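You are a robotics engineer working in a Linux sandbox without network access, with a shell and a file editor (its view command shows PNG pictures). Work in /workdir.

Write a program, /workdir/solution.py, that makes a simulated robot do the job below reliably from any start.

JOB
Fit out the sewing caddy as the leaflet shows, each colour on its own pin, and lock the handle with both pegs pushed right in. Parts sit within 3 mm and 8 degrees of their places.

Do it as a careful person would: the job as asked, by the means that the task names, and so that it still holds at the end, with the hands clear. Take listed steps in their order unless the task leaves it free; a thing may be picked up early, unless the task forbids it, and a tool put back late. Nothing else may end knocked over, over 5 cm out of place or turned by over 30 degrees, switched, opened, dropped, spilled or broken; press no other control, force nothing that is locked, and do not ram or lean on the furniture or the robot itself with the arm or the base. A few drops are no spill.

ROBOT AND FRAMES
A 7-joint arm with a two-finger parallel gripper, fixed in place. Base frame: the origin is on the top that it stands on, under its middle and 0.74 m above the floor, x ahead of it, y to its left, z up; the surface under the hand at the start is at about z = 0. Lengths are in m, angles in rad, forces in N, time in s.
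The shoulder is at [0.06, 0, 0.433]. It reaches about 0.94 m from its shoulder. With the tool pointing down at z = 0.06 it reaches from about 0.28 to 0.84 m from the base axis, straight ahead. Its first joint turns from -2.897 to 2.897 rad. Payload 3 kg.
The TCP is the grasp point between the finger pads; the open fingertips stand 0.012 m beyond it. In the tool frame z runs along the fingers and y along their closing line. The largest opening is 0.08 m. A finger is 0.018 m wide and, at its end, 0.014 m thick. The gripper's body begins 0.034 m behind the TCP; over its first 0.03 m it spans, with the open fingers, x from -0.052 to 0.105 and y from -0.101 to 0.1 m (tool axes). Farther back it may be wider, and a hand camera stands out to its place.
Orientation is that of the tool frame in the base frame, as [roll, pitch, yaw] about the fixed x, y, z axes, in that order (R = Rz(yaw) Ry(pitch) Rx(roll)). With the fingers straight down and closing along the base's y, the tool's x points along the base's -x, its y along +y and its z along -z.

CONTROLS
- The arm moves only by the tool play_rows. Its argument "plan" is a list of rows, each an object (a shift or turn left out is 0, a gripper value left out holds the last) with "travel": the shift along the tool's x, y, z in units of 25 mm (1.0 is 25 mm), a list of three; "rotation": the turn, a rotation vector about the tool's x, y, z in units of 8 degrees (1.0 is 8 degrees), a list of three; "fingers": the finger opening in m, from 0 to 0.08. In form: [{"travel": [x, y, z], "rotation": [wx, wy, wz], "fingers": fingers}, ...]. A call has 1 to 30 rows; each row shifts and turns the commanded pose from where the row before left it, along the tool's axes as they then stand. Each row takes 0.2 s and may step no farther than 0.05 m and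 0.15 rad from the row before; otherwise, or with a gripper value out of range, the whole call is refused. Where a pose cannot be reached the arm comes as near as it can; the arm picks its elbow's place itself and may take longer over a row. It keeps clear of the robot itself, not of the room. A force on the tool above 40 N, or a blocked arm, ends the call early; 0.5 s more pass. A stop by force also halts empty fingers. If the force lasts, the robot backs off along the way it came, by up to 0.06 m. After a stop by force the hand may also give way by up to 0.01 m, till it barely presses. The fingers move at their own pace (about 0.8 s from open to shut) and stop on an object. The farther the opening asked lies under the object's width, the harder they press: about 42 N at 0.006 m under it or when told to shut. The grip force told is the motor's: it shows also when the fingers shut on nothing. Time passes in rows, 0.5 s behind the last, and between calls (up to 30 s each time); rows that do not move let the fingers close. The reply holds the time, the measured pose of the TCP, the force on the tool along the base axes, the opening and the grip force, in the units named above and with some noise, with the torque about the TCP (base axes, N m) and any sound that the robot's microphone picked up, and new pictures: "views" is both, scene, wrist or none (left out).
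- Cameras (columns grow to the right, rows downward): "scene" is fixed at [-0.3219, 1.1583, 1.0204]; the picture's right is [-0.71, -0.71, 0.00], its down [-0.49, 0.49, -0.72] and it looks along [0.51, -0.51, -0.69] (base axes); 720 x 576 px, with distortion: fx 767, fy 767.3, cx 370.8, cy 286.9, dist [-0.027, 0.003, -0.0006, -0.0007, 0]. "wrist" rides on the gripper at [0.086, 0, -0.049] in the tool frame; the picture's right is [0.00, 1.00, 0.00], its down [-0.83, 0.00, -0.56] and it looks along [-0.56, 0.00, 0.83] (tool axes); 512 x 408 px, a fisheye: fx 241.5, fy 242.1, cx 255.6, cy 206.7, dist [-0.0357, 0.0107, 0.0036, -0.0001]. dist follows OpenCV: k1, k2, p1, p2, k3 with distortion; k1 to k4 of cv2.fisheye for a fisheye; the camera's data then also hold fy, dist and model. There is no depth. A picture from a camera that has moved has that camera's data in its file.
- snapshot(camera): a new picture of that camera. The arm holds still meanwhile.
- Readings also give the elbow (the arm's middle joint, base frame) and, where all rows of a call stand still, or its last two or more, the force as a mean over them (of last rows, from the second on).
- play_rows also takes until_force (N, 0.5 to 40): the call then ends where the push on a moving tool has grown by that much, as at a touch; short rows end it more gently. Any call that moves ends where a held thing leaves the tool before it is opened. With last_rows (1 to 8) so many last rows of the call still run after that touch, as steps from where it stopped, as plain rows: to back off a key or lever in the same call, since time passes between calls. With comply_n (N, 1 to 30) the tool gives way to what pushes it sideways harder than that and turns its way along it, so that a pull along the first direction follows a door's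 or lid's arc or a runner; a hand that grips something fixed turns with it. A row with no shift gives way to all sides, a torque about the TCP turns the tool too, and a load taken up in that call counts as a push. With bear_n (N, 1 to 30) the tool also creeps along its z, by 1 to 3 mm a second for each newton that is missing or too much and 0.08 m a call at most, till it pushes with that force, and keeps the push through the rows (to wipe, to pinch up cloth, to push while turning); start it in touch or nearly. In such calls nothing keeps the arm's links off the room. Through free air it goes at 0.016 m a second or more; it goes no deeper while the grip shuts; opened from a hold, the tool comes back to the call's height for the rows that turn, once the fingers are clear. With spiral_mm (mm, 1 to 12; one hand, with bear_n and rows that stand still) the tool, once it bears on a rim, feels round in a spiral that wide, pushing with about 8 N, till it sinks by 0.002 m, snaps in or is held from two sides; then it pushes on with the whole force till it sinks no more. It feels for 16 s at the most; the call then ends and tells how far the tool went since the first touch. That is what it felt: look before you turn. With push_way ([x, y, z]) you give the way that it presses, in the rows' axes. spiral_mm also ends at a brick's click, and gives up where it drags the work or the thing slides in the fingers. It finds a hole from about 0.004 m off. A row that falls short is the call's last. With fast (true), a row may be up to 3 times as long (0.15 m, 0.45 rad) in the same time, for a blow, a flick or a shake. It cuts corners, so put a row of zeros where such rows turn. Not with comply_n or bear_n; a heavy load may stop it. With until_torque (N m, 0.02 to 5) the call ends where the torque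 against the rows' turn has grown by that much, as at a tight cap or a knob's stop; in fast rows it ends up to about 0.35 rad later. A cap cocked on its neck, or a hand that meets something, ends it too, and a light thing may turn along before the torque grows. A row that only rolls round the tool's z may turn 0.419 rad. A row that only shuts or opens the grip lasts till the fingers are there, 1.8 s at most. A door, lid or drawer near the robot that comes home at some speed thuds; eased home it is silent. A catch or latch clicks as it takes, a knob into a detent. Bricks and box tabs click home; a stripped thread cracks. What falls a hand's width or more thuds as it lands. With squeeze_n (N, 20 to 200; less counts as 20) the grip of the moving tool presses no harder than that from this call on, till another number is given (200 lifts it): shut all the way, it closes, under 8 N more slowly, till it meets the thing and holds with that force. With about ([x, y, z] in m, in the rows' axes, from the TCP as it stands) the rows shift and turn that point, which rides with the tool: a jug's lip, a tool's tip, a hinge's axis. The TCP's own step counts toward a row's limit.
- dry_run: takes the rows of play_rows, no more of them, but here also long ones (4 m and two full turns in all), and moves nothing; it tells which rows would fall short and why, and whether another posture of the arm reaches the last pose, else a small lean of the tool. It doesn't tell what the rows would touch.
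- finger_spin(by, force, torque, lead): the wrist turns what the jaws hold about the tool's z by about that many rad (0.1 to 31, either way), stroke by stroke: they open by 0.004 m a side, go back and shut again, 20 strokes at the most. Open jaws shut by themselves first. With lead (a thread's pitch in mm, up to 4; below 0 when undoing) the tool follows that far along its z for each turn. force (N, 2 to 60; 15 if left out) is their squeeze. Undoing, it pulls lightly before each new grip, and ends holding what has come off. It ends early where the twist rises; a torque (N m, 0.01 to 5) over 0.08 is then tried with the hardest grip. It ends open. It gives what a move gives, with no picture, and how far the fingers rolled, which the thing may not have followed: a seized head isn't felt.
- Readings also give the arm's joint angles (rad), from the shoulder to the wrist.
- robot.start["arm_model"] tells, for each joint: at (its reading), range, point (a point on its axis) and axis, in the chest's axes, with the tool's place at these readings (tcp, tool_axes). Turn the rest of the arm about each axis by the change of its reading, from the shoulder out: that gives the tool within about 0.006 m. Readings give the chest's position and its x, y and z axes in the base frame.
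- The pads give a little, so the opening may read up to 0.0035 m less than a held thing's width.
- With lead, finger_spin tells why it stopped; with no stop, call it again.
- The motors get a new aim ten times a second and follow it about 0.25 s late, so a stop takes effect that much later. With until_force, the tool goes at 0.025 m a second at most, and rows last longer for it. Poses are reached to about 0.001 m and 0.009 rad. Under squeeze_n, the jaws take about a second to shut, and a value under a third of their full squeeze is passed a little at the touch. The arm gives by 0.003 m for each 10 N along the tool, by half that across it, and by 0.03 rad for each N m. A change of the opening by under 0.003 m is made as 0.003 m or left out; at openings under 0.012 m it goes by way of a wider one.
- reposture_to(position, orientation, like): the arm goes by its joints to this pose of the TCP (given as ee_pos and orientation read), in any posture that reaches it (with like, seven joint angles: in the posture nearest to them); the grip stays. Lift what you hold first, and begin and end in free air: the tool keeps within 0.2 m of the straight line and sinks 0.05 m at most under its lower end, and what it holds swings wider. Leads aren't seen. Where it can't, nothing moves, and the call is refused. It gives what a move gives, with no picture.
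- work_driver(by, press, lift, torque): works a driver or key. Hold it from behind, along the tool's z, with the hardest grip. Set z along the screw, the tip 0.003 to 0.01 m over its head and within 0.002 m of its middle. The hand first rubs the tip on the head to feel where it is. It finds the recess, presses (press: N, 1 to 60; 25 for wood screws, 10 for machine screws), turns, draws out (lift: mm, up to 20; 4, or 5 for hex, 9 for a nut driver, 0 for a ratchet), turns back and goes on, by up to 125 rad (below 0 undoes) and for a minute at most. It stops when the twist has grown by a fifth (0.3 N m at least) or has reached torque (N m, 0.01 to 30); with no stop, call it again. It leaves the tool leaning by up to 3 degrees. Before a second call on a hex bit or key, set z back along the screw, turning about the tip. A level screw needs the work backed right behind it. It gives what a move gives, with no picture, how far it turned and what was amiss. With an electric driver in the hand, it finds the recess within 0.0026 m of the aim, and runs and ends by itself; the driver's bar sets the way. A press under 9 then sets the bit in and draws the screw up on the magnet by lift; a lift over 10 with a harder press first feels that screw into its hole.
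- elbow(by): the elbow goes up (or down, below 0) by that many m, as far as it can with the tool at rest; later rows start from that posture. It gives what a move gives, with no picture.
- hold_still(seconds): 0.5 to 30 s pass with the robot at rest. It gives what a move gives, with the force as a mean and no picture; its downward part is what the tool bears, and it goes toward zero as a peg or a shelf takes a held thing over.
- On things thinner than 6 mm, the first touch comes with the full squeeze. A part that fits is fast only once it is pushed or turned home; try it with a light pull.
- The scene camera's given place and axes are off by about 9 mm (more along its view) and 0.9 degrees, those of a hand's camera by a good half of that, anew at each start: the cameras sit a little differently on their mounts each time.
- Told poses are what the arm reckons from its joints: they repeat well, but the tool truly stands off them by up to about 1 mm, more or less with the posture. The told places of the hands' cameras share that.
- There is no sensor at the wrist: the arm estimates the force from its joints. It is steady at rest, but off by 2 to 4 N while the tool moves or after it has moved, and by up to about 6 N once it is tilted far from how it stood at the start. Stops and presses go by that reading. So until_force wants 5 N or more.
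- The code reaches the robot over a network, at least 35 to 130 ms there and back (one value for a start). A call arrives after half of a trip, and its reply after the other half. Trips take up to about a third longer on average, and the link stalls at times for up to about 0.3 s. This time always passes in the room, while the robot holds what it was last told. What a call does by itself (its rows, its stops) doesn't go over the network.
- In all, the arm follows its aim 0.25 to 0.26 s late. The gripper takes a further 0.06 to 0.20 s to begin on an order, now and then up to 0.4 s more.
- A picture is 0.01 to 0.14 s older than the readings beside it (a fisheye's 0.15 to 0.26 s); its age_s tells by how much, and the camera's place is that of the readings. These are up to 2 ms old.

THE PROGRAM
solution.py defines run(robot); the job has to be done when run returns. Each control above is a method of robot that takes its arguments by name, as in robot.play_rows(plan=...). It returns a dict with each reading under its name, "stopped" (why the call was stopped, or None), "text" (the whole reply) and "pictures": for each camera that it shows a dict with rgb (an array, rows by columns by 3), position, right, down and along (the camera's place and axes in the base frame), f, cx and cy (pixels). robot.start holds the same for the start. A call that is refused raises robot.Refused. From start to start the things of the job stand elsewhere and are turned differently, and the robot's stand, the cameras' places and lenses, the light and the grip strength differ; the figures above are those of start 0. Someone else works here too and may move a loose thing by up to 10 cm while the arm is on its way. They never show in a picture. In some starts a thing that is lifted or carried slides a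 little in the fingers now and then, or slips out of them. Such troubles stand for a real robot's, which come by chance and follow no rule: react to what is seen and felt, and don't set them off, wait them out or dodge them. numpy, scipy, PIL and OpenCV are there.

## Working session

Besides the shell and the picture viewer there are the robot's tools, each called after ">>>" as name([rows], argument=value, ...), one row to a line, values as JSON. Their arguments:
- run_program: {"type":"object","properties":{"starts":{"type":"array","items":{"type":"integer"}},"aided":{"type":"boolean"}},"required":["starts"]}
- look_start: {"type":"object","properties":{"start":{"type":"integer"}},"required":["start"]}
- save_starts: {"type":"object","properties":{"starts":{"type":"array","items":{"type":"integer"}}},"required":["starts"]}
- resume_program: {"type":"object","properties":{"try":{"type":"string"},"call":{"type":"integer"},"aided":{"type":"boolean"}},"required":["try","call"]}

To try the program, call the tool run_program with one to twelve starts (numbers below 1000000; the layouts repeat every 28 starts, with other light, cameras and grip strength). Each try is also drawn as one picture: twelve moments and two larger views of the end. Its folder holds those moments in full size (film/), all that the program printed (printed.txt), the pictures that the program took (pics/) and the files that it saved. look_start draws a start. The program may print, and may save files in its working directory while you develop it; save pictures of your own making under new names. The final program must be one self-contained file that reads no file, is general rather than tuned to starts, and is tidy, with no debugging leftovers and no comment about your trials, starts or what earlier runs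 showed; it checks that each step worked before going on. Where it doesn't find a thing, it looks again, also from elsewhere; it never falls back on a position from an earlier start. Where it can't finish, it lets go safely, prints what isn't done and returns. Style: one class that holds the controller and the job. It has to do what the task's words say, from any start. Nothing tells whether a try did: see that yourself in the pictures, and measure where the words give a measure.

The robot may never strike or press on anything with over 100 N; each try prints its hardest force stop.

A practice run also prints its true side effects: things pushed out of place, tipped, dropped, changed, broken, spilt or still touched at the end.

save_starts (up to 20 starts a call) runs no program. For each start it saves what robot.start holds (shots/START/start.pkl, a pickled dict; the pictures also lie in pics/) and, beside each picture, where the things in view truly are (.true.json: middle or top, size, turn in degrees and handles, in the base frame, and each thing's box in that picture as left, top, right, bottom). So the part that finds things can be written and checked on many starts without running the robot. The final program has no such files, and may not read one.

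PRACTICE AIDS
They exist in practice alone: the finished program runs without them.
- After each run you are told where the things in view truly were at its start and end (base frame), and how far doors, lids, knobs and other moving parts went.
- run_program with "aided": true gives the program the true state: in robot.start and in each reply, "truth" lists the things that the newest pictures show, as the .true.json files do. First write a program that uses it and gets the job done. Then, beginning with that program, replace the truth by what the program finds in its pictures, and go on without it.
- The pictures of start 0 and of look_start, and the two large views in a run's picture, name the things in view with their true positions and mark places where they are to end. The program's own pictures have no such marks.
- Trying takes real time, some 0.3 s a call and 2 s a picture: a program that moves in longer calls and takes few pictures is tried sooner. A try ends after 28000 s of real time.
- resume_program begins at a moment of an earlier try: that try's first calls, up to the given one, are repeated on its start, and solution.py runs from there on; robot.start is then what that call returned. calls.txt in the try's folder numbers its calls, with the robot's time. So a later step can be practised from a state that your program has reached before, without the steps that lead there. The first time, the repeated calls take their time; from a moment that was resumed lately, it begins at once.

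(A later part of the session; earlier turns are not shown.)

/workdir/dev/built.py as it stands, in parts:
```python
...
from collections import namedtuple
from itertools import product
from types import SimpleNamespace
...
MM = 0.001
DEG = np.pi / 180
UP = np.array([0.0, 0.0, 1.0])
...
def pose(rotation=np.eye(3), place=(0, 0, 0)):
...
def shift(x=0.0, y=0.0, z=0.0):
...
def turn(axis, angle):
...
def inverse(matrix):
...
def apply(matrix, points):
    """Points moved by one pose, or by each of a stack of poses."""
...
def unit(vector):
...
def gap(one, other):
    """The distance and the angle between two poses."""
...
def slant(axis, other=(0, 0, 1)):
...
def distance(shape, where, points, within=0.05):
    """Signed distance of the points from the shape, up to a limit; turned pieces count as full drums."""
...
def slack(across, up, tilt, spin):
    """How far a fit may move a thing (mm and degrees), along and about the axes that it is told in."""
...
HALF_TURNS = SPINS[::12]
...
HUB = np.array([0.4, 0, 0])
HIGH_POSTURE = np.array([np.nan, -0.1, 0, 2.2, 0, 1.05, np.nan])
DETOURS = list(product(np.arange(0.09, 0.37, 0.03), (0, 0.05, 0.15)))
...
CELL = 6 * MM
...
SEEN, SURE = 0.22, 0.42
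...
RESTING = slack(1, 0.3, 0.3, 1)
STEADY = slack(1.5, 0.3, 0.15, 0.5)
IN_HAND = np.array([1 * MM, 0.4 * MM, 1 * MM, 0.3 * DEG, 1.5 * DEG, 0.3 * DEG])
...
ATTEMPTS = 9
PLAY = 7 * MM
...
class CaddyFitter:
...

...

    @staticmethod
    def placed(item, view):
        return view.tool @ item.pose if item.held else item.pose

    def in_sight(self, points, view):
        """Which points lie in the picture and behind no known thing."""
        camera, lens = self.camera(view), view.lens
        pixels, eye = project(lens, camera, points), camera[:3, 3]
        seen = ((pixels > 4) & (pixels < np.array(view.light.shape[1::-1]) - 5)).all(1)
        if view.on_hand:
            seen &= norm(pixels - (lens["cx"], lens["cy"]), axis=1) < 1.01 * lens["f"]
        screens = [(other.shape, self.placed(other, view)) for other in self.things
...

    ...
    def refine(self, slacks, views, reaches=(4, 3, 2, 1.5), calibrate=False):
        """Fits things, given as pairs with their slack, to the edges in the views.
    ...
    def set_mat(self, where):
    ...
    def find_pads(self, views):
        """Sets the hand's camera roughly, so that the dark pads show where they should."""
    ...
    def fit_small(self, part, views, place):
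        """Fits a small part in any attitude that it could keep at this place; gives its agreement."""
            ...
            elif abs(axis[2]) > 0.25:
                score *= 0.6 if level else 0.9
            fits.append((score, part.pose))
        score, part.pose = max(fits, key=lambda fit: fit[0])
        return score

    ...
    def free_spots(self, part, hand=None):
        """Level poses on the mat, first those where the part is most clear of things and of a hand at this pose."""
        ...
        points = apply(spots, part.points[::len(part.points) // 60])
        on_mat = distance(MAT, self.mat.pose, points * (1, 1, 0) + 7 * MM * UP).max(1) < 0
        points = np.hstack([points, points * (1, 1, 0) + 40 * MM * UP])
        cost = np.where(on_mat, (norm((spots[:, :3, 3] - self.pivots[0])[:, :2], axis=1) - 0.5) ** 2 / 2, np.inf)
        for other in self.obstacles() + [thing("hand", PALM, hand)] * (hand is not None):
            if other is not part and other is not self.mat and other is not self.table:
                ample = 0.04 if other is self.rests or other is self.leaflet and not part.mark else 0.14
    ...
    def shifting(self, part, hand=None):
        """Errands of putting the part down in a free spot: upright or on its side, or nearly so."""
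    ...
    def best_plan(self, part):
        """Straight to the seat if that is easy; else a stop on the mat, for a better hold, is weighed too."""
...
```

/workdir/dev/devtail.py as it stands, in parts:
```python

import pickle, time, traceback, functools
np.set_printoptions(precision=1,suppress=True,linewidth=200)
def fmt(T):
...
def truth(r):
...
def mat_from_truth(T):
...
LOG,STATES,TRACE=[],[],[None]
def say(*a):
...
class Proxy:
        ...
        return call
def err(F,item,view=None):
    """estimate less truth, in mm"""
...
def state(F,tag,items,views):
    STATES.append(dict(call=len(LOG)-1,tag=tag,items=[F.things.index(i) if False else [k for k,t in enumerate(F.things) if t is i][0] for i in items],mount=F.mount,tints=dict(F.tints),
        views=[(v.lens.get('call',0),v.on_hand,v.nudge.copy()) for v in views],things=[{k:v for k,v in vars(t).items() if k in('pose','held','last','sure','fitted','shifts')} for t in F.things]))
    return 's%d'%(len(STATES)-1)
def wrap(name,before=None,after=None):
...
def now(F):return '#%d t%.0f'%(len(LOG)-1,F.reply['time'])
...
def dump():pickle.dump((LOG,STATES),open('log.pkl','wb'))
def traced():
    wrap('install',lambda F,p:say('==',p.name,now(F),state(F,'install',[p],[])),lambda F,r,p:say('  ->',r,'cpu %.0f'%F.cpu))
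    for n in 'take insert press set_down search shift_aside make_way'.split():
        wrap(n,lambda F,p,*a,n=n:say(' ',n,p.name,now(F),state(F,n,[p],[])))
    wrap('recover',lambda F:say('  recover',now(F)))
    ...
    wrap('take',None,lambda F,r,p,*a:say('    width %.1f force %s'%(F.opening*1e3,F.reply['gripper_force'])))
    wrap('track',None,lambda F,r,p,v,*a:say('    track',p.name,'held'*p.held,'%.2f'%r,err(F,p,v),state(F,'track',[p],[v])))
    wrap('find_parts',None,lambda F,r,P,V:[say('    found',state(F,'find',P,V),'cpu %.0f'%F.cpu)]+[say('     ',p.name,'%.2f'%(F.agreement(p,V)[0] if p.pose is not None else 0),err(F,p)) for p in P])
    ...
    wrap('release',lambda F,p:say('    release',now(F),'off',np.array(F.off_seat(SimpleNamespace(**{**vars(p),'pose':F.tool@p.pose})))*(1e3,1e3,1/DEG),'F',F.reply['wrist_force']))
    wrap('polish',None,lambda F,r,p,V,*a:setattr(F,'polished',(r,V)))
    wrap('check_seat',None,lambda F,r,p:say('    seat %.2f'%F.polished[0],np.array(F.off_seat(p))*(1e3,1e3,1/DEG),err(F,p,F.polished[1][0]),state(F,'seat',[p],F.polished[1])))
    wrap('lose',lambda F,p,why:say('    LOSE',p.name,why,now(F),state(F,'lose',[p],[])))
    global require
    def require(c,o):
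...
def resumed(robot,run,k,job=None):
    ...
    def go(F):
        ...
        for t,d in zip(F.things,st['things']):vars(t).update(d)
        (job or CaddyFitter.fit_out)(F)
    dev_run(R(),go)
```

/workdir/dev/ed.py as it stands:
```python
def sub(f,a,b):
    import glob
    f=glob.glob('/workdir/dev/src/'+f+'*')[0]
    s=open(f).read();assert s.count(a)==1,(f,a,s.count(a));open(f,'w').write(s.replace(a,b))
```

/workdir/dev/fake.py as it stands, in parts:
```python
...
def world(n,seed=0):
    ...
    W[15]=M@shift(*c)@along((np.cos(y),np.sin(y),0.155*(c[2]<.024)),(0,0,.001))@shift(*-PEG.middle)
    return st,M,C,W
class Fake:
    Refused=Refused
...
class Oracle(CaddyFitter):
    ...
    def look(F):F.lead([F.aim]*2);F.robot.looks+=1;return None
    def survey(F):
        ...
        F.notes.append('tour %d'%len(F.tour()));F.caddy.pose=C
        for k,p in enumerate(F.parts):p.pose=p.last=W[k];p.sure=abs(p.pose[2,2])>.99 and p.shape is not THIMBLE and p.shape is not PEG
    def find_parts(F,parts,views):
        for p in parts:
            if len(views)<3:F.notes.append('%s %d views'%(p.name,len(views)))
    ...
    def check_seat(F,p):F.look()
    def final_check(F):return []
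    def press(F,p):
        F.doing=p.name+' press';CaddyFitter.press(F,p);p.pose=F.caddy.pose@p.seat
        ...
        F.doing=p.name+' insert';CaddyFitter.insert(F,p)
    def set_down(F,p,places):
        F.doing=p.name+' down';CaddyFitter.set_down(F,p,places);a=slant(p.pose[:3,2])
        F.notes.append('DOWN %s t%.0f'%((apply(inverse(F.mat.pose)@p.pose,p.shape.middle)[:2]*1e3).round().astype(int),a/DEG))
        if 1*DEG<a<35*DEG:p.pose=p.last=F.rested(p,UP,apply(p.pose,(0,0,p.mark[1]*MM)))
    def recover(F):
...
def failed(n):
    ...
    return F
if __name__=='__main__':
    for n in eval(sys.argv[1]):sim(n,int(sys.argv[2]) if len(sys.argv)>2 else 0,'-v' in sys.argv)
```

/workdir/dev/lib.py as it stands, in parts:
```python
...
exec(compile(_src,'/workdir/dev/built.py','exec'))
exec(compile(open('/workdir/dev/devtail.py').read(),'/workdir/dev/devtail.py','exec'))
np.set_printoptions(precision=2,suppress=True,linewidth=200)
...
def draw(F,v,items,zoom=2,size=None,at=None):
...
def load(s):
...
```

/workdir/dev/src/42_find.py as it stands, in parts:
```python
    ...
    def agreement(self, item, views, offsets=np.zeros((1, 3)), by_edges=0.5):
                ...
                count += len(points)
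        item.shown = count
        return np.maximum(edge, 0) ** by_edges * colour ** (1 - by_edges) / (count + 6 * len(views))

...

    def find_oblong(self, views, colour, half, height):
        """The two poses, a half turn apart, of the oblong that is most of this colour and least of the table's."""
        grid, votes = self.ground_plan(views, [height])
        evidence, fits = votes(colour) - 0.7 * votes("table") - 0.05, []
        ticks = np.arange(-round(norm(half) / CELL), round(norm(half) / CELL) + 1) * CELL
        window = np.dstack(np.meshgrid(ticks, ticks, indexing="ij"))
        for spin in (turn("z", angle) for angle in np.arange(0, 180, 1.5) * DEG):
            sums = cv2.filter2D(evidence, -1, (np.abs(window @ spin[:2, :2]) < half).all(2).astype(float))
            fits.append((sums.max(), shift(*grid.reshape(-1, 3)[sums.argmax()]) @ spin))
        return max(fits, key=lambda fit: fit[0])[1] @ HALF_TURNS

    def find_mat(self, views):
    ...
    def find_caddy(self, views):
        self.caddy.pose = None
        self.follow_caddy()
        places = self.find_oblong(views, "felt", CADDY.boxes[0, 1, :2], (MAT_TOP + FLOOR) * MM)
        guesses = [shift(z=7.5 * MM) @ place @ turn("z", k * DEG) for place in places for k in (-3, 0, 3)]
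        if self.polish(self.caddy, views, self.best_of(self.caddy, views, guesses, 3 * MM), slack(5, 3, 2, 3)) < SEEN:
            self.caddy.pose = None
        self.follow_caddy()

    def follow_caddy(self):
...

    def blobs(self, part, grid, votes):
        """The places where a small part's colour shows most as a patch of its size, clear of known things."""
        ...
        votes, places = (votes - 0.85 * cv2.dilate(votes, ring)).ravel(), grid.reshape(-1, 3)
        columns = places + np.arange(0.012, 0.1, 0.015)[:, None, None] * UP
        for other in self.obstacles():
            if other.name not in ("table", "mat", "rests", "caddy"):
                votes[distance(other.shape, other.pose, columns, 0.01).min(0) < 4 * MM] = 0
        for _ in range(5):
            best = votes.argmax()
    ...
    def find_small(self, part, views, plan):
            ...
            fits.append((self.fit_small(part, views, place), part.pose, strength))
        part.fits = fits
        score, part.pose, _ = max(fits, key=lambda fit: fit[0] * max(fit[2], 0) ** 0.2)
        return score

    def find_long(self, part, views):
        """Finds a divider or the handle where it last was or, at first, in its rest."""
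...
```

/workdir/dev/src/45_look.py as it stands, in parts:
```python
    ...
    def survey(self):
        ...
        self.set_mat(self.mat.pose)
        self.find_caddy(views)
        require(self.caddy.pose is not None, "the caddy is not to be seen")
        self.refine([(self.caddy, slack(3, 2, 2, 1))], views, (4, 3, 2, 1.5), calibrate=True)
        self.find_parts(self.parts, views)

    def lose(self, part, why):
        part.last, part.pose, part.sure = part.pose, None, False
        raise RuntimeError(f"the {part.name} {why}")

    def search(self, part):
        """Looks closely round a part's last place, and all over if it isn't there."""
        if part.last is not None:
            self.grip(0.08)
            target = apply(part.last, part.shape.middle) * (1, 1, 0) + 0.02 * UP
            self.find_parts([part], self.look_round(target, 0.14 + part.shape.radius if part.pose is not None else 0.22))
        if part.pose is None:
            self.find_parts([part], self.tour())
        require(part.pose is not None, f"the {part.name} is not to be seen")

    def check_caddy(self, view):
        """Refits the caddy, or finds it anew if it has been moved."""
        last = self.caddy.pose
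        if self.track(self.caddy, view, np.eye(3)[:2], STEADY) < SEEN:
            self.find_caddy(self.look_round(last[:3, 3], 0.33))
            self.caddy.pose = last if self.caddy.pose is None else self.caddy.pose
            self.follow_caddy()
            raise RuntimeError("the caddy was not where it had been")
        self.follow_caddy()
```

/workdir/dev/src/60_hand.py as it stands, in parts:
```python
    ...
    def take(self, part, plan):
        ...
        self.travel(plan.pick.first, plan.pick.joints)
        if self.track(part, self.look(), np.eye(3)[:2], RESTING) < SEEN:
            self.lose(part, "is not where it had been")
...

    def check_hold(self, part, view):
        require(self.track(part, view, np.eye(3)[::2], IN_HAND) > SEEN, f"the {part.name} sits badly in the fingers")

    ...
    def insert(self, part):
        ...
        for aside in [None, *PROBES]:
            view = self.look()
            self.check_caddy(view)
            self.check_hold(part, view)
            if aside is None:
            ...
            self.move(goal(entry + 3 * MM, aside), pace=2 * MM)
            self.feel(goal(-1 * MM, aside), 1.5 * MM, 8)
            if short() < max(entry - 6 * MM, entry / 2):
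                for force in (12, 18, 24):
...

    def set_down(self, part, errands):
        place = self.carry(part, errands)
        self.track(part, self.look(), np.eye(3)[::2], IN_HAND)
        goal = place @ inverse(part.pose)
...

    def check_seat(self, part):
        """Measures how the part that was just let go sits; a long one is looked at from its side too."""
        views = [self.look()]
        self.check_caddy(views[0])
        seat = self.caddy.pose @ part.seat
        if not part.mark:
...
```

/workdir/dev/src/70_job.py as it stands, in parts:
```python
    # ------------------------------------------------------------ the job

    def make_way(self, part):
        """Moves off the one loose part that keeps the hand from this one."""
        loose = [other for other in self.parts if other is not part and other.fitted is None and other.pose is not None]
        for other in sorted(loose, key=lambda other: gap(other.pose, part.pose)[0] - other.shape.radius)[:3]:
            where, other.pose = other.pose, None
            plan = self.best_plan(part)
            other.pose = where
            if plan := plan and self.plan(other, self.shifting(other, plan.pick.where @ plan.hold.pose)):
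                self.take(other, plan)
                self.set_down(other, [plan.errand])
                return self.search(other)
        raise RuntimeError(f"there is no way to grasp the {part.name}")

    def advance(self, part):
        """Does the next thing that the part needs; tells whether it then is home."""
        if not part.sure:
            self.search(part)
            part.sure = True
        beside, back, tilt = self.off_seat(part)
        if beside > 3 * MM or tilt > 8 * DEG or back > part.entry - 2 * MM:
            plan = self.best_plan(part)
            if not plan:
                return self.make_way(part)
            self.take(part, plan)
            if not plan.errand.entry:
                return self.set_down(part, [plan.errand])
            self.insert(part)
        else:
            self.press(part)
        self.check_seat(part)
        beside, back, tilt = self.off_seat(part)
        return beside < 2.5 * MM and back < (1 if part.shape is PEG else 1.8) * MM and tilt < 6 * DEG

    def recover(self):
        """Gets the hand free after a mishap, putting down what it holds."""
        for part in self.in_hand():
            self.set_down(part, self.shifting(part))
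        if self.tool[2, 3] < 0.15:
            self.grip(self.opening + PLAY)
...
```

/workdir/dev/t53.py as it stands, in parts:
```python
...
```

```bash
cd /workdir/dev; python - <<'E'
from ed import sub
sub('15_','[np.nan, -0.1, 0, 2.2, 0, 1.05, np.nan]','[np.nan, -0.4, 0, 2.6, 0, 0.95, np.nan]')
s=open('src/42_find.py').read()
a=s.index('    def find_long(self')
s=s[:a]+'''    def find_long(self, part, views, plan):
        """Finds a divider or the handle where it last was or, at first, in its rest; failing that, anywhere."""
        def fit(guess, freedom):
            guesses = [guess @ turn("z", k * DEG) for k in (-4, -2, 0, 2, 4)]
            return self.polish(part, views, self.best_of(part, views, guesses, 2.5 * MM, keep=2), freedom), part.pose

        fits = [fit(self.mat.pose @ part.rest if part.last is None else part.last, slack(2, 0.5, 1, 2))]
        if fits[0][0] < SURE:
            part.pose = None
            top = MAT_TOP * MM + part.points[:, 2].max() - 5 * MM
            grid, votes = self.ground_plan(views, [top])
            evidence = votes(part.shape.colours[0]) * self.vacant(grid, [top]) * self.on_mat(grid)
            ridges = evidence - cv2.GaussianBlur(evidence, (0, 0), 2.5)
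            where = self.best_oblong(grid, ridges, (part.points[:, 0].max(), 5 * MM))
            fits.append(fit(shift(z=MAT_TOP * MM) @ where, slack(4, 1, 1, 3)))
        score, part.pose = max(fits, key=lambda pair: pair[0])
        return score

    def fit_seated(self, part, views):
        """Fits a part as being in its seat, at any depth; gives its agreement."""
        seat = self.caddy.pose @ part.seat
        axis = seat[:3, 2]
        part.pose = seat @ shift(z=4 * MM)
        offsets = np.arange(-4, part.entry / MM)[:, None] * MM * axis
        guess = shift(*offsets[self.agreement(part, views, offsets).argmax()]) @ part.pose
        return self.polish(part, views, [guess], np.r_[0.4 * MM + 3 * MM * np.abs(axis), [2 * DEG] * 3])

    def find_parts(self, parts, views):
        """Finds these parts in the views; those that don't show are left without a pose."""
        for part in parts:
            part.pose = None
        plan = self.ground_plan(views, np.array([12, 25, 45, 70]) * MM)
        for part in sorted(parts, key=lambda part: -part.shape.radius):
            fits = [((self.find_small if part.mark else self.find_long)(part, views, plan), part.pose)]
            if part.last is not None and gap(part.last, self.caddy.pose @ part.seat)[0] < 2 * part.shape.radius:
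                fits.append((1.2 * self.fit_seated(part, views), part.pose))
            score, where = max(fits, key=lambda fit: fit[0])
            part.sure = score > SURE and abs(where[2, 2]) > 0.99 and part.shape is not THIMBLE
            part.pose, part.last = (where, where) if score > SEEN else (None, part.last)

    def track(self, item, views, ways, freedom):
        """Refits a thing that may have slid a little along these ways; gives its agreement."""
        offsets = np.array(list(product(range(-7, 8), repeat=len(ways)))) @ ways * 1.5 * MM
        scores = self.agreement(item, views, offsets @ views[0].tool[:3, :3].T if item.held else offsets)
        slid = shift(*offsets[scores.argmax()]) @ item.pose
        score = self.polish(item, views, [item.pose], freedom)
        stayed = item.pose
        if gap(slid, stayed)[0] > 1.5 * MM and (better := self.polish(item, views, [slid], freedom)) > 1.12 * score:
            return better
        item.pose = stayed
        return score

'''
s=s.replace('''        grid, votes = self.ground_plan(views, [height])
        evidence, fits = votes(colour) - 0.7 * votes("table") - 0.05, []
        ticks = np.arange(-round(norm(half) / CELL), round(norm(half) / CELL) + 1) * CELL
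        window = np.dstack(np.meshgrid(ticks, ticks, indexing="ij"))
        for spin in (turn("z", angle) for angle in np.arange(0, 180, 1.5) * DEG):
            sums = cv2.filter2D(evidence, -1, (np.abs(window @ spin[:2, :2]) < half).all(2).astype(float))
            fits.append((sums.max(), shift(*grid.reshape(-1, 3)[sums.argmax()]) @ spin))
        return max(fits, key=lambda fit: fit[0])[1] @ HALF_TURNS
''','''        grid, votes = self.ground_plan(views, [height])
        return self.best_oblong(grid, votes(colour) - 0.7 * votes("table") - 0.05, half) @ HALF_TURNS
''').replace('''    def find_oblong(self''','''    @staticmethod
    def best_oblong(grid, evidence, half):
        """The level pose at which an oblong of this half length and width covers most of the evidence."""
        ticks = np.arange(-round(norm(half) / CELL), round(norm(half) / CELL) + 1) * CELL
        window, fits = np.dstack(np.meshgrid(ticks, ticks, indexing="ij")), []
        for spin in (turn("z", angle) for angle in np.arange(0, 180, 1.5) * DEG):
            sums = cv2.filter2D(evidence, -1, (np.abs(window @ spin[:2, :2]) < half).all(2).astype(float))
            fits.append((sums.max(), shift(*grid.reshape(-1, 3)[sums.argmax()]) @ spin))
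        return max(fits, key=lambda fit: fit[0])[1]

    def find_oblong(self''')
s=s.replace('''        columns = places + np.arange(0.012, 0.1, 0.015)[:, None, None] * UP
        for other in self.obstacles():
            if other.name not in ("table", "mat", "rests", "caddy"):
                votes[distance(other.shape, other.pose, columns, 0.01).min(0) < 4 * MM] = 0
''','''        votes *= self.vacant(places, np.arange(0.012, 0.1, 0.015))
''').replace('''    def blobs(self''','''    def vacant(self, places, heights):
        """Which places have no known part, nor the leaflet or the robot's stand, at any of these heights."""
        columns = np.array([places + height * UP for height in heights])
        return np.all([distance(other.shape, other.pose, columns, 0.01).min(0) > 4 * MM for other in self.obstacles()
                       if other.name not in ("table", "mat", "rests", "caddy")], 0)

    def on_mat(self, points):
        return distance(MAT, self.mat.pose, points * (1, 1, 0) + 7 * MM * UP) < 0

    def blobs(self''').replace("        part.fits = fits\n","").replace("        item.shown = count\n","")
s=s.replace('''        self.caddy.pose = None
        self.follow_caddy()
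        places = self.find_oblong(views, "felt", CADDY.boxes[0, 1, :2], (MAT_TOP + FLOOR) * MM)
        guesses = [shift(z=7.5 * MM) @ place @ turn("z", k * DEG) for place in places for k in (-3, 0, 3)]
        if self.polish(self.caddy, views, self.best_of(self.caddy, views, guesses, 3 * MM), slack(5, 3, 2, 3)) < SEEN:
            self.caddy.pose = None
        self.follow_caddy()
''','''        """Finds the caddy afresh, the same way round as before if it is known; tells whether it shows."""
        last, self.caddy.pose = self.caddy.pose, None
        self.follow_caddy()
        places = self.find_oblong(views, "felt", CADDY.boxes[0, 1, :2], (MAT_TOP + FLOOR) * MM)
        guesses = [shift(z=7.5 * MM) @ place @ turn("z", k * DEG) for place in places for k in (-3, 0, 3)
                   if last is None or gap(place, last)[1] < 90 * DEG]
        score = self.polish(self.caddy, views, self.best_of(self.caddy, views, guesses, 3 * MM), slack(5, 3, 2, 3))
        if score < SEEN:
            self.caddy.pose = last
        self.follow_caddy()
        return score >= SEEN
''')
s=s.replace('def find_long(self, part, views, plan):','def find_long(self, part, views):').replace('''            fits = [((self.find_small if part.mark else self.find_long)(part, views, plan), part.pose)]''','''            fits = [(self.find_small(part, views, plan) if part.mark else self.find_long(part, views), part.pose)]''')
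open('src/42_find.py','w').write(s)
sub('50_','''        on_mat = distance(MAT, self.mat.pose, points * (1, 1, 0) + 7 * MM * UP).max(1) < 0
        points = np.hstack([points, points * (1, 1, 0) + 40 * MM * UP])
        cost = np.where(on_mat, (norm((spots[:, :3, 3] - self.pivots[0])[:, :2], axis=1) - 0.5) ** 2 / 2, np.inf)
''','''        points = np.hstack([points, points * (1, 1, 0) + 40 * MM * UP])
        reach = norm((spots[:, :3, 3] - self.pivots[0])[:, :2], axis=1)
        cost = np.where(self.on_mat(points).all(1), (reach - 0.5) ** 2 / 2, np.inf)
''')
sub('45_','''        self.find_caddy(views)
        require(self.caddy.pose is not None, "the caddy is not to be seen")''','''        require(self.find_caddy(views), "the caddy is not to be seen")''')
sub('45_','''        self.find_parts(self.parts, views)
''','''        self.find_parts(self.parts, views)
        self.pair_pegs()

    def pair_pegs(self):
        """Gives each peg the seat at its own end of the caddy."""
        one, other = self.parts[-2:]
        ends = [0 if peg.pose is None else (inverse(self.caddy.pose) @ peg.pose)[0, 3] for peg in (one, other)]
        if ends[0] < ends[1]:
            one.seat, other.seat = other.seat, one.seat
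''')
s=open('src/45_look.py').read()
a=s.index('    def search(self')
s=s[:a]+'''    def search(self, part):
        """Looks closely round a part's last place, then more widely, then all over."""
        self.grip(0.08)
        if part.last is not None:
            target = apply(part.last, part.shape.middle) * (1, 1, 0) + 0.02 * UP
            away = part.shape.radius + (0.2 if part.pose is None else 0.14)
            self.find_parts([part], self.look_round(target, away))
        if part.pose is None:
            self.find_parts([part], self.tour())
        require(part.pose is not None, f"the {part.name} is not to be seen")

    def check_caddy(self, views):
        """Refits the caddy, or finds it anew if it has been moved."""
        last = self.caddy.pose
        if self.track(self.caddy, views, np.eye(3)[:2], STEADY) < SEEN:
            self.caddy.pose = last
            self.move(shift(z=0.06) @ self.aim)
            self.find_caddy(self.look_round(last[:3, 3], 0.33))
            raise RuntimeError("the caddy was not where it had been")
        self.follow_caddy()

'''
open('src/45_look.py','w').write(s)
sub('60_','self.track(part, self.look(), np.eye(3)[:2], RESTING)','self.track(part, [self.look()], np.eye(3)[:2], RESTING)')
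sub('60_','require(self.track(part, view, np.eye(3)[::2], IN_HAND) > SEEN, f"the {part.name} sits badly in the fingers")','require(self.track(part, views, np.eye(3)[::2], IN_HAND) > SEEN, f"the {part.name} sits badly in the fingers")')
sub('60_','def check_hold(self, part, view)','def check_hold(self, part, views)')
sub('60_','''            view = self.look()
            self.check_caddy(view)
            self.check_hold(part, view)''','''            views = [self.look()]
            self.check_caddy(views)
            self.check_hold(part, views)''')
sub('60_','self.track(part, self.look(), np.eye(3)[::2], IN_HAND)','self.track(part, [self.look()], np.eye(3)[::2], IN_HAND)')
sub('60_','self.feel(goal(-1 * MM, aside), 1.5 * MM, 8)','self.feel(goal(-1 * MM, aside), 1.5 * MM, 14 if part.shape is PEG else 8)')
sub('60_','if short() < max(entry - 6 * MM, entry / 2):','if short() < max(entry - 6 * MM, entry / 2) + 2 * MM * (part.shape is PEG):')
s=open('src/60_hand.py').read()
a=s.index('    def check_seat(self')
s=s[:a]+'''    def is_home(self, part):
        beside, back, tilt = self.off_seat(part)
        return beside < 2.5 * MM and back < (1.2 if part.shape is PEG else 1.8) * MM and tilt < 6 * DEG

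    def check_seat(self, part):
        """Measures how the part that was just let go sits; a long one or a peg is looked at from its side too."""
        views = [self.look()]
        if not part.mark or part.shape is PEG:
            target = self.caddy.pose @ part.seat @ shift(*part.shape.middle)
            target[:3, :3] = self.caddy.pose[:3, :3] if part.mark else target[:3, :3]
            away = 0.16 if part.mark else 0.22
            views += self.look_at(target, away, -90, 40) or self.look_at(target, away, 90, 40)
        self.check_caddy(views)
        if self.fit_seated(part, views) < SEEN:
            self.lose(part, "is not in its seat")
        part.last = part.pose

'''
open('src/60_hand.py','w').write(s)
open('src/70_job.py','w').write('''    # ------------------------------------------------------------ the job

    def make_way(self, part):
        """Moves off the one loose part that keeps the hand from this one or from its seat."""
        ends = np.array([part.pose[:3, 3], (self.caddy.pose @ part.seat)[:3, 3]])
        loose = [other for other in self.parts if other is not part and other.fitted is None and other.pose is not None]
        for other in sorted(loose, key=lambda other: distance(other.shape, other.pose, ends, 1).min())[:4]:
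            where, other.pose = other.pose, None
            plan = self.best_plan(part)
            other.pose = where
            if plan := plan and self.plan(other, self.shifting(other, plan.pick.where @ plan.hold.pose)):
                self.take(other, plan)
                self.set_down(other, plan.errand)
                return self.search(other)
        part.sure = False
        raise RuntimeError(f"there is no way to grasp the {part.name}")

    def advance(self, part):
        """Does the next thing that the part needs."""
        beside, back, tilt = self.off_seat(part)
        if beside < 3 * MM and tilt < 8 * DEG and back < part.entry - 2 * MM:
            self.press(part)
        elif plan := self.best_plan(part):
            self.take(part, plan)
            if not plan.errand.entry:
                return self.set_down(part, plan.errand)
            self.insert(part)
        else:
            return self.make_way(part)
        self.check_seat(part)

    def recover(self):
        """Gets the hand free after a mishap, putting down what it holds."""
        for part in self.in_hand():
            self.set_down(part, *self.shifting(part))
        if self.tool[2, 3] < 0.15:
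            self.grip(self.opening + PLAY)
            self.feel(self.aim @ shift(z=-40 * MM), 4 * MM, 15)

    def persist(self, step, *arguments):
        """Repeats a step till it tells that it is done, starting afresh after each mishap."""
        self.whim, troubled = 0, False
        for _ in range(ATTEMPTS):
            try:
                if troubled:
                    self.recover()
                troubled = False
                if step(*arguments):
                    return
            except RuntimeError as mishap:
                print(f"Trying again: {mishap}.")
                self.whim, troubled = self.whim + 0.7, True
        raise RuntimeError("no attempt is left")

    def install(self, part):
        """Takes a part one step nearer to its seat; tells whether it is home."""
        if not part.sure:
            self.search(part)
            part.sure = True
        if not self.is_home(part):
            self.advance(part)
        if part.sure and self.is_home(part):
            part.fitted = inverse(self.caddy.pose) @ part.pose
        return part.fitted is not None

    def inspect(self):
        """Looks the caddy over from all sides, and marks the parts that no longer sit right."""
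        self.grip(0.08)
        views = self.look_round(apply(self.caddy.pose, (0, 0, 0.04)), 0.26)
        require(len(views) > 1, "the hand cannot get round the caddy")
        self.check_caddy(views)
        for part in [part for part in self.parts if part.fitted is not None]:
            if self.fit_seated(part, views) < SEEN / 2 or not self.is_home(part):
                part.last, part.fitted, part.sure = part.pose, None, False
        return True

    def fit_out(self, parts):
        """Installs these parts in their order, and sees to it that they have stayed in place."""
        for _ in range(3):
            for part in parts:
                if part.fitted is None:
                    self.persist(self.install, part)
            self.persist(self.inspect)
            if all(part.fitted is not None for part in parts):
                return

    def retire(self):
        """Lets go of what is still held, where it is safe, and lifts the hand clear."""
        try:
            self.recover()
        except RuntimeError:
            for part in self.in_hand():
                self.feel(shift(z=-self.tool[2, 3]) @ self.aim, 4 * MM, 6)
                self.release(part)
        self.feel(shift(z=max(0.2 - self.tool[2, 3], 0.02)) @ self.aim, 5 * MM, 15)

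    def run(self):
        try:
            self.persist(self.survey)
            self.fit_out(self.parts[:-3])
            self.fit_out(self.parts)
        except RuntimeError as mishap:
            print(f"Giving up: {mishap}.")
        with suppress(RuntimeError):
            self.retire()
        left = [part.name for part in self.parts if part.fitted is None]
        print(f"Not fitted: {', '.join(left)}." if left else "The caddy is fitted out and its handle locked.")


def run(robot):
    CaddyFitter(robot).run()
''')
sub('45_','''        self.pair_pegs()

''','''        self.pair_pegs()
        return True

''')
sub('00_','from itertools','from contextlib import suppress\nfrom itertools')
sub('60_','def set_down(self, part, errands)','def set_down(self, part, *errands)')
E
sed -i 's/def err(F,item,view=None):/def err(F,item,view=None):\n    if isinstance(view,list):view=view[0]/' devtail.py
python - <<'E'
s=open('/workdir/dev/devtail.py').read()
s=s.replace("state(F,'track',[p],[v])","state(F,'track',[p],v)")
s=s.replace("""    wrap('install',lambda F,p:say('==',p.name,now(F),state(F,'install',[p],[])),lambda F,r,p:say('  ->',r,'cpu %.0f'%F.cpu))""","""    wrap('install',lambda F,p:say('==',p.name,now(F),state(F,'install',[p],[])),lambda F,r,p:say('  ->',r,'cpu %.0f'%F.cpu))
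    wrap('inspect',lambda F:say('== inspect',now(F),state(F,'inspect',[],[])),lambda F,r:say('  -> cpu %.0f'%F.cpu,[p.name for p in F.parts if p.fitted is None]))
    wrap('fit_seated',None,lambda F,r,p,V:say('    seat',p.name,'%.2f'%r,np.array(F.off_seat(p))*(1e3,1e3,1/DEG),err(F,p,V[0]),state(F,'seat',[p],V)))""")
a=s.index("    wrap('polish'");b=s.index("    wrap('lose'");s=s[:a]+s[b:]
s=s.replace("(job or CaddyFitter.fit_out)(F)","(job(F) if job else F.fit_out(F.parts))")
s=s.replace("'fitted','shifts')","'fitted','shifts','seat')")
s=s.replace("import pickle, time, traceback, functools","import pickle, time, traceback, functools, warnings\nwarnings.filterwarnings('ignore',message='Gimbal')")
open('/workdir/dev/devtail.py','w').write(s)
s=open('/workdir/dev/fake.py').read()
s=s.replace("        for k,p in enumerate(F.parts):p.pose=p.last=W[k];p.sure=abs(p.pose[2,2])>.99 and p.shape is not THIMBLE and p.shape is not PEG\n","        for k,p in enumerate(F.parts):p.pose=p.last=W[k];p.sure=abs(p.pose[2,2])>.99 and p.shape is not THIMBLE and p.shape is not PEG\n        F.pair_pegs();return True\n")
s=s.replace("    def final_check(F):return []\n","    def fit_seated(F,*a):return .6\n")
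s=s.replace("def set_down(F,p,places):\n        F.doing=p.name+' down';CaddyFitter.set_down(F,p,places)","def set_down(F,p,*places):\n        F.doing=p.name+' down';CaddyFitter.set_down(F,p,*places)")
s=s.replace("        if 1*DEG<a<35*DEG:","        if a>95*DEG:p.pose=p.last=F.rested(p,unit(p.pose[:3,2]*(1,1,0)),apply(p.pose,(0,0,p.mark[1]*MM)))\n        if 1*DEG<a<35*DEG:")
open('/workdir/dev/fake.py','w').write(s)
E
python t53.py >/dev/null; OMP_NUM_THREADS=1 timeout 550 python fake.py "[19,12]" 0 2>&1 | cut -c1-700 & OMP_NUM_THREADS=1 timeout 550 python fake.py "[20,23]" 0 2>&1 | cut -c1-700; wait
```

```text
20 fitted 2 calls 101 looks 26 t 168 cpu 140 |  |  | Trying again: there is no way to grasp the cross divider.
23 fitted 2 calls 101 looks 26 t 168 cpu 146 |  |  | Trying again: there is no way to grasp the cross divider.
19 fitted 2 calls 102 looks 26 t 168 cpu 140 |  |  | Trying again: there is no way to grasp the cross divider.
12 fitted 2 calls 101 looks 26 t 168 cpu 149 |  |  | Trying again: there is no way to grasp the cross divider.
```

```bash
cd /workdir/dev; python - <<'E'
from ed import sub
sub('70_','''        ends = np.array([part.pose[:3, 3], (self.caddy.pose @ part.seat)[:3, 3]])
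''','''        ends = np.array([where[:3, 3] + height * UP for where in (part.pose, self.caddy.pose @ part.seat)
                         for height in (0.03, 0.1)])
''')
E
OMP_NUM_THREADS=1 timeout 570 python fake.py "[19,12]" 0 2>&1 | cut -c1-700 & OMP_NUM_THREADS=1 timeout 570 python fake.py "[20,23]" 0 2>&1 | cut -c1-700; wait
```

```text
20 fitted 2 calls 101 looks 26 t 168 cpu 144 |  |  | Trying again: there is no way to grasp the cross divider.
23 fitted 2 calls 101 looks 26 t 168 cpu 148 |  |  | Trying again: there is no way to grasp the cross divider.
19 fitted 2 calls 102 looks 26 t 168 cpu 145 |  |  | Trying again: there is no way to grasp the cross divider.
12 fitted 2 calls 101 looks 26 t 168 cpu 149 |  |  | Trying again: there is no way to grasp the cross divider.
```

```bash
cd /workdir/dev; cat > t58.py <<'E'
from fake import *
F,goal=failed(23);p=F.parts[2];h=F.parts[13]
print(fmt(inverse(F.mat.pose)@p.pose),fmt(inverse(F.mat.pose)@h.pose))
w,h.pose=h.pose,None;t=time.time();pl=F.best_plan(p);h.pose=w;print(pl and pl.cost,time.time()-t)
print(len(F.free_spots(h,pl.pick.where@pl.hold.pose)));E=F.shifting(h,pl.pick.where@pl.hold.pose);print(len(E));print(F.plan(h,E))
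E
OMP_NUM_THREADS=1 python t58.py 2>&1 | cut -c1-200
```

```text
[-275.   -44.5    9.     0.     0.    90. ] [-338.   -89.5    9.5    0.     0.    90. ]
0.26820848560800914 0.1427295207977295
12
4
Plan(cost=np.float64(8.14550244584289), hold=Hold(cost=0.0, pose=array([[ 0.98,  0.  , -0.17,  0.07],
       [ 0.  , -1.  , -0.  ,  0.  ],
       [-0.17,  0.  , -0.98,  0.12],
       [ 0.  ,  0.  ,  0.  ,  1.  ]]), width=0.016), pick=Way(cost=np.float64(1.0343913347317792), where=array([[-0.  , -1.  ,  0.  ,  0.84],
       [ 1.  , -0.  ,  0.  , -0.28],
       [ 0.  ,  0.  ,  1.  ,  0.01],
       [ 0.  ,  0.  ,  0.  ,  1.  ]]), first=array([[-0.  ,  1.  ,  0.  ,  0.84],
       [ 0.98,  0.  , -0.17, -0.2 ],
       [-0.17,  0.  , -0.98,  0.19],
       [ 0.  ,  0.  ,  0.  ,  1.  ]]), joints=array([-0.21,  1.17, -0.  ,  0.83, -0.19,  1.11,  1.44]), opening=0.023), errand=Errand(cost=7.0, places=array([[[-1.  , -0.  ,  0.  ,  0.52],
        [ 0.  , -1.  ,  0.  , -0.4 ],
        [ 0.  ,  0.  ,  1.  ,  0.01],
        [ 0.  ,  0.  ,  0.  ,  1.  ]],

       [[ 1.  ,  0.  ,  0.  ,  0.52],
        [-0.  ,  1.  ,  0.  , -0.4 ],
        [ 0.  ,  0.  ,  1.  ,  0.01],
        [ 0.  ,  0.  ,  0.  ,  1.  ]],

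       [[-1.  , -0.  ,  0.  ,  0.58],
        [ 0.  , -1.  ,  0.  , -0.4 ],
        [ 0.  ,  0.  ,  1.  ,  0.01],
        [ 0.  ,  0.  ,  0.  ,  1.  ]],

       [[ 1.  ,  0.  ,  0.  ,  0.58],
        [-0.  ,  1.  ,  0.  , -0.4 ],
        [ 0.  ,  0.  ,  1.  ,  0.01],
        [ 0.  ,  0.  ,  0.  ,  1.  ]],

       [[-1.  , -0.  ,  0.  ,  0.52],
        [ 0.  , -1.  ,  0.  , -0.38],
        [ 0.  ,  0.  ,  1.  ,  0.01],
        [ 0.  ,  0.  ,  0.  ,  1.  ]],

       [[ 1.  ,  0.  ,  0.  ,  0.52],
        [-0.  ,  1.  ,  0.  , -0.38],
        [ 0.  ,  0.  ,  1.  ,  0.01],
        [ 0.  ,  0.  ,  0.  ,  1.  ]]]), entry=0, extra=0))
```

```bash
cd /workdir/dev; cat > t58.py <<'E'
from fake import *
F,goal=failed(23);p=F.parts[2]
for q in F.parts[:2]:q.fitted=1
ends = np.array([where[:3, 3] + height * UP for where in (p.pose, F.caddy.pose @ p.seat) for height in (0.03, 0.1)])
print([(o.name,round(distance(o.shape,o.pose,ends,1).min(),3)) for o in F.parts])
E
OMP_NUM_THREADS=1 python t58.py 2>&1 | cut -c1-700; grep -n "def distance" -A14 src/10_geometry.py | tail -5; sed -n 1,18p src/70_job.py
```

```text
[('long divider', np.int64(0)), ('cross divider', np.int64(0)), ('cross divider', np.int64(0)), ('red reel', np.int64(0)), ('orange reel', np.int64(0)), ('yellow reel', np.int64(0)), ('green reel', np.int64(0)), ('blue reel', np.int64(0)), ('purple reel', np.int64(0)), ('pincushion', np.int64(0)), ('thimble', np.int64(0)), ('needle case', np.int64(0)), ('bobbin', np.int64(0)), ('handle', np.int64(0)), ('peg', np.int64(0)), ('peg', np.int64(0))]
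149-    least[near] = np.min([norm(np.maximum(d, 0), axis=0) + np.minimum(np.max(d, 0), 0) for d in offsets], 0)
150-    return np.minimum(least, within).reshape(points.shape[:-1])
151-
152-
153-def spread(length, spacing):
    # ------------------------------------------------------------ the job

    def make_way(self, part):
        """Moves off the one loose part that keeps the hand from this one or from its seat."""
        ends = np.array([where[:3, 3] + height * UP for where in (part.pose, self.caddy.pose @ part.seat)
                         for height in (0.03, 0.1)])
        loose = [other for other in self.parts if other is not part and other.fitted is None and other.pose is not None]
        for other in sorted(loose, key=lambda other: distance(other.shape, other.pose, ends, 1).min())[:4]:
            where, other.pose = other.pose, None
            plan = self.best_plan(part)
            other.pose = where
            if plan := plan and self.plan(other, self.shifting(other, plan.pick.where @ plan.hold.pose)):
                self.take(other, plan)
                self.set_down(other, plan.errand)
                return self.search(other)
        part.sure = False
        raise RuntimeError(f"there is no way to grasp the {part.name}")
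```

```bash
cd /workdir/dev; sed -i 's/other.pose, ends, 1).min()/other.pose, ends, 0.5).min()/' src/70_job.py; cat > worlds.py <<'E'
"""worlds.py "layouts": true-to-life part poses for fake.py, from logged surveys (mat frame)"""
from lib import *
def old(n):
    F,V,L=load(n);LOG[:]=[('x',{},r) for r in L]
    F.set_mat(mat_from_truth(truth(L[0]) if len(truth(L[0]))>12 else shot(n)[1]))
    for p in F.parts:p.pose=None if p.mark else F.mat.pose@p.rest
    F.find_pads(V);F.polish(F.mat,V,[F.mat.pose],slack(5,.3,.1,1));F.set_mat(F.mat.pose);F.find_caddy(V)
    F.refine([(F.caddy,slack(3,2,2,1))],V,calibrate=True);F.find_parts(F.parts,V);return F
def logged(run):
    L,S=replay(run);k=[k for k,s in enumerate(S) if s['tag'] in('install','end')][0];return restore(L,S[k])[0]
def save(n,F):
    I=inverse(F.mat.pose);pickle.dump((I@F.caddy.pose,[None if p.pose is None else I@p.pose for p in F.parts]),open(f'/workdir/dev/worlds/{n}.pkl','wb'))
    print(n,[(p.name[:6],None if p.pose is None else (apply(I@p.pose,p.shape.middle)*1e3).round().astype(int).tolist()+[round(slant(p.pose[:3,2])/DEG)]) for p in F.parts if p.pose is None or p.shape is PEG or abs(p.pose[2,2]-1)>.01],flush=True)
if __name__=='__main__':
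    os.makedirs('/workdir/dev/worlds',exist_ok=True)
    for a in eval(sys.argv[1]):
        if isinstance(a,int):save(a,old(a))
        else:save(int(a.split('_')[1])%28,logged(a))
E
OMP_NUM_THREADS=1 timeout 570 python worlds.py "[0,1,4,5,6,7,'021_2','024_59','024_64','024_65','024_69','024_74','024_75','024_76']" 2>&1 | cut -c1-300 & OMP_NUM_THREADS=1 timeout 570 python worlds.py "[10,11,12,14,15,16,17]" 2>&1 | cut -c1-300; wait
```

```text
0 [('red re', [275, -54, 35, 180]), ('yellow', [248, 9, 35, 180]), ('blue r', [273, -114, 35, 180]), ('purple', [156, -3, 35, 180]), ('bobbin', [340, -125, 15, 180]), ('peg', [196, -162, 19, 91]), ('peg', [-222, -185, 21, 96])]
1 [('orange', [196, -120, 35, 180]), ('green ', [163, -237, 35, 180]), ('blue r', [275, -129, 35, 180]), ('purple', [210, 22, 35, 180]), ('needle', None), ('peg', [-235, -160, 18, 92]), ('peg', [170, -298, 9, 93])]
4 [('red re', [280, -80, 35, 180]), ('orange', [218, -342, 26, 180]), ('green ', [210, -54, 35, 180]), ('peg', [139, -276, 10, 95]), ('peg', [-255, -229, 19, 95])]
5 [('red re', [275, -54, 35, 180]), ('needle', [134, -112, 21, 87]), ('peg', [195, -286, 9, 92]), ('peg', [-222, -256, 16, 91])]
6 [('yellow', [289, 18, 35, 180]), ('green ', [148, -350, 26, 180]), ('purple', [222, -160, 35, 180]), ('needle', [400, -79, 11, 90]), ('peg', [-220, -206, 26, 89]), ('peg', [135, -262, 13, 97])]
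7 [('red re', [276, -23, 35, 180]), ('orange', [193, -157, 35, 180]), ('yellow', [275, 20, 35, 180]), ('purple', [210, 21, 35, 180]), ('thimbl', [384, -24, 10, 86]), ('bobbin', [282, -70, 15, 180]), ('peg', [186, -248, 19, 91]), ('peg', [-229, -299, 8, 92])]
2 [('orange', [199, -235, 35, 180]), ('green ', [221, -30, 35, 180]), ('bobbin', [340, -124, 15, 180]), ('peg', [182, -289, 10, 91]), ('peg', [-237, -283, 11, 95])]
3 [('orange', [234, -324, 26, 180]), ('blue r', [275, -129, 35, 180]), ('purple', [167, 16, 35, 180]), ('bobbin', [324, -32, 15, 180]), ('peg', [123, -285, 10, 92]), ('peg', [-232, -311, 10, 92])]
8 [('red re', [391, -113, 14, 91]), ('green ', [195, -31, 35, 179]), ('purple', [209, 22, 35, 180]), ('bobbin', [315, -107, 15, 180]), ('peg', [226, -257, 18, 93]), ('peg', [-237, -255, 18, 93])]
9 [('orange', [117, -367, 26, 180]), ('blue r', [281, -102, 35, 180]), ('peg', [220, -204, 27, 92]), ('peg', [-222, -205, 27, 92])]
13 [('yellow', [276, -10, 35, 180]), ('green ', [86, -373, 26, 180]), ('purple', [210, 21, 35, 180]), ('bobbin', [340, -124, 15, 180]), ('peg', [221, -204, 26, 92]), ('peg', [-221, -204, 26, 92])]
18 [('yellow', [290, 34, 35, 180]), ('green ', [171, -96, 35, 180]), ('blue r', [275, -129, 35, 180]), ('bobbin', [357, -142, 15, 180]), ('peg', [115, -283, 9, 92]), ('peg', [-221, -204, 26, 92])]
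19 [('orange', [184, -177, 35, 180]), ('thimbl', [383, -55, 10, 90]), ('peg', [165, -281, 9, 91]), ('peg', [-234, -258, 14, 104])]
20 [('red re', [342, -44, 35, 180]), ('orange', [109, -360, 26, 180]), ('blue r', [314, -147, 35, 180]), ('purple', [235, -143, 35, 180]), ('thimbl', [427, -143, 10, 90]), ('bobbin', [351, -97, 15, 180]), ('peg', [186, -209, 17, 92]), ('peg', [-278, -303, 8, 91])]
10 [('red re', [275, -55, 35, 180]), ('orange', [134, -295, 14, 88]), ('needle', [403, -17, 11, 91]), ('peg', [198, -300, 9, 92]), ('peg', [-237, -242, 19, 92])]
11 [('red re', [259, -75, 35, 180]), ('orange', [212, 9, 35, 180]), ('green ', [161, 14, 35, 180]), ('thimbl', [385, -54, 9, 87]), ('peg', [106, -314, 10, 91]), ('peg', [-233, -237, 18, 93])]
12 [('yellow', [258, 0, 35, 180]), ('thimbl', [403, -82, 11, 180]), ('bobbin', [340, -125, 15, 180]), ('peg', [141, -287, 10, 92]), ('peg', [-221, -204, 27, 94])]
14 [('orange', [226, 29, 35, 180]), ('yellow', [275, 20, 35, 180]), ('green ', [218, -290, 12, 92]), ('purple', [173, 20, 35, 180]), ('peg', [221, -205, 27, 93]), ('peg', [-222, -205, 25, 91])]
15 [('orange', [210, -143, 35, 180]), ('purple', [199, 31, 35, 180]), ('bobbin', [368, -158, 11, 36]), ('peg', [222, -204, 28, 92]), ('peg', [-221, -206, 25, 91])]
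16 [('red re', [275, -54, 35, 180]), ('yellow', [275, 21, 35, 180]), ('green ', [108, -300, 14, 91]), ('blue r', [258, -108, 35, 180]), ('bobbin', [337, -144, 15, 180]), ('peg', [205, -238, 17, 92]), ('peg', [-236, -272, 10, 93])]
17 [('red re', [298, -32, 35, 180]), ('yellow', [275, 21, 35, 180]), ('blue r', [285, -146, 35, 180]), ('needle', [133, -165, 20, 84]), ('bobbin', [368, -106, 9, 35]), ('peg', [229, -283, 10, 92]), ('peg', [-253, -246, 19, 94])]
```

```bash
cd /workdir/dev; python - <<'E'
s=open('fake.py').read()
s=s.replace("    return st,M,C,W\n","""    if os.path.exists(f'/workdir/dev/worlds/{n}.pkl'):
        _,P=pickle.load(open(f'/workdir/dev/worlds/{n}.pkl','rb'))
        for k,p in enumerate(F.parts):
            if P[k] is not None and p.mark and (k>13 or abs(W[k][2,2])<.99 and gap(shift(*apply(M@P[k],p.shape.middle)),shift(*apply(W[k],p.shape.middle)))[0]<.015):W[k]=M@P[k]
    return st,M,C,W
""")
open('fake.py','w').write(s)
from ed import sub
sub('42_','''                score *= 0.6 if level else 0.9
''','''                score *= 0.6 if level else 0.9
            if distance(CADDY, self.caddy.pose, apply(part.pose, part.points)).min() < -3 * MM:
                score *= 0.5
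''')
E
(OMP_NUM_THREADS=1 nohup python fake.py "[19,12,20,23,15,3,11,14,7,9,5,8,17,0,1,2,4,6,10,13,16,18]" 0 > /tmp/fake0.txt 2>&1 &); cat > t59.py <<'E'
from lib import *
L,S=replay('024_64');print([(k,s['tag'],s['items'][:1],len(s['views'])) for k,s in enumerate(S)])
ims=[]
for k,s in enumerate(S):
    if s['tag']=='find' and s['items']==[9]:
        F,V,items=restore(L,s);p=items[0];print(err(F,p))
        ims+=[label(draw(F,v,[p],4,300),k) for v in V[:4]]
        p.pose=None;plan=F.ground_plan(V,np.array([12,25,45,70])*MM)
        for place,st in list(F.blobs(p,*plan))[:2]:
            sc=F.fit_small(p,V,place);print(place*1e3,st,sc,err(F,p),[F.agreement(p,V,by_edges=b) for b in (0,1)])
show(ims[:8],4)
E
OMP_NUM_THREADS=1 python t59.py
```

```text
[(0, 'caddy', [4], 10), (1, 'find', [6], 10), (2, 'search', [9], 0), (3, 'find', [9], 4), (4, 'find', [9], 10), (5, 'search', [16], 0), (6, 'find', [16], 4), (7, 'search', [17], 0), (8, 'find', [17], 4), (9, 'search', [20], 0), (10, 'find', [20], 4), (11, 'search', [21], 0), (12, 'find', [21], 4), (13, 'end', [], 0)]
none
[ 104. -272.    0.] 0.2055662657207125 0.22083604875346366 err[-0.36 -6.71 -0.62] tilt 89/90 [array([0.22]), array([0.22])]
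[ 152. -182.    0.] 0.10001283967867829 0.16331311715728927 err[50.26 79.55 19.11] tilt 35/90 [array([0.22]), array([0.15])]
err[-0.11  3.06 -1.41] tilt 91/90
[ 110. -242.    0.] 0.20303559524293022 0.32831915913142246 err[-0.1   3.12 -1.37] tilt 91/90 [array([0.29]), array([0.37])]
[ 968. -386.    0.] 0.18470048803327338 0.12386984750407795 err[ 871.87 -133.34    2.24] tilt 89/90 [array([0.21]), array([0.07])]
```

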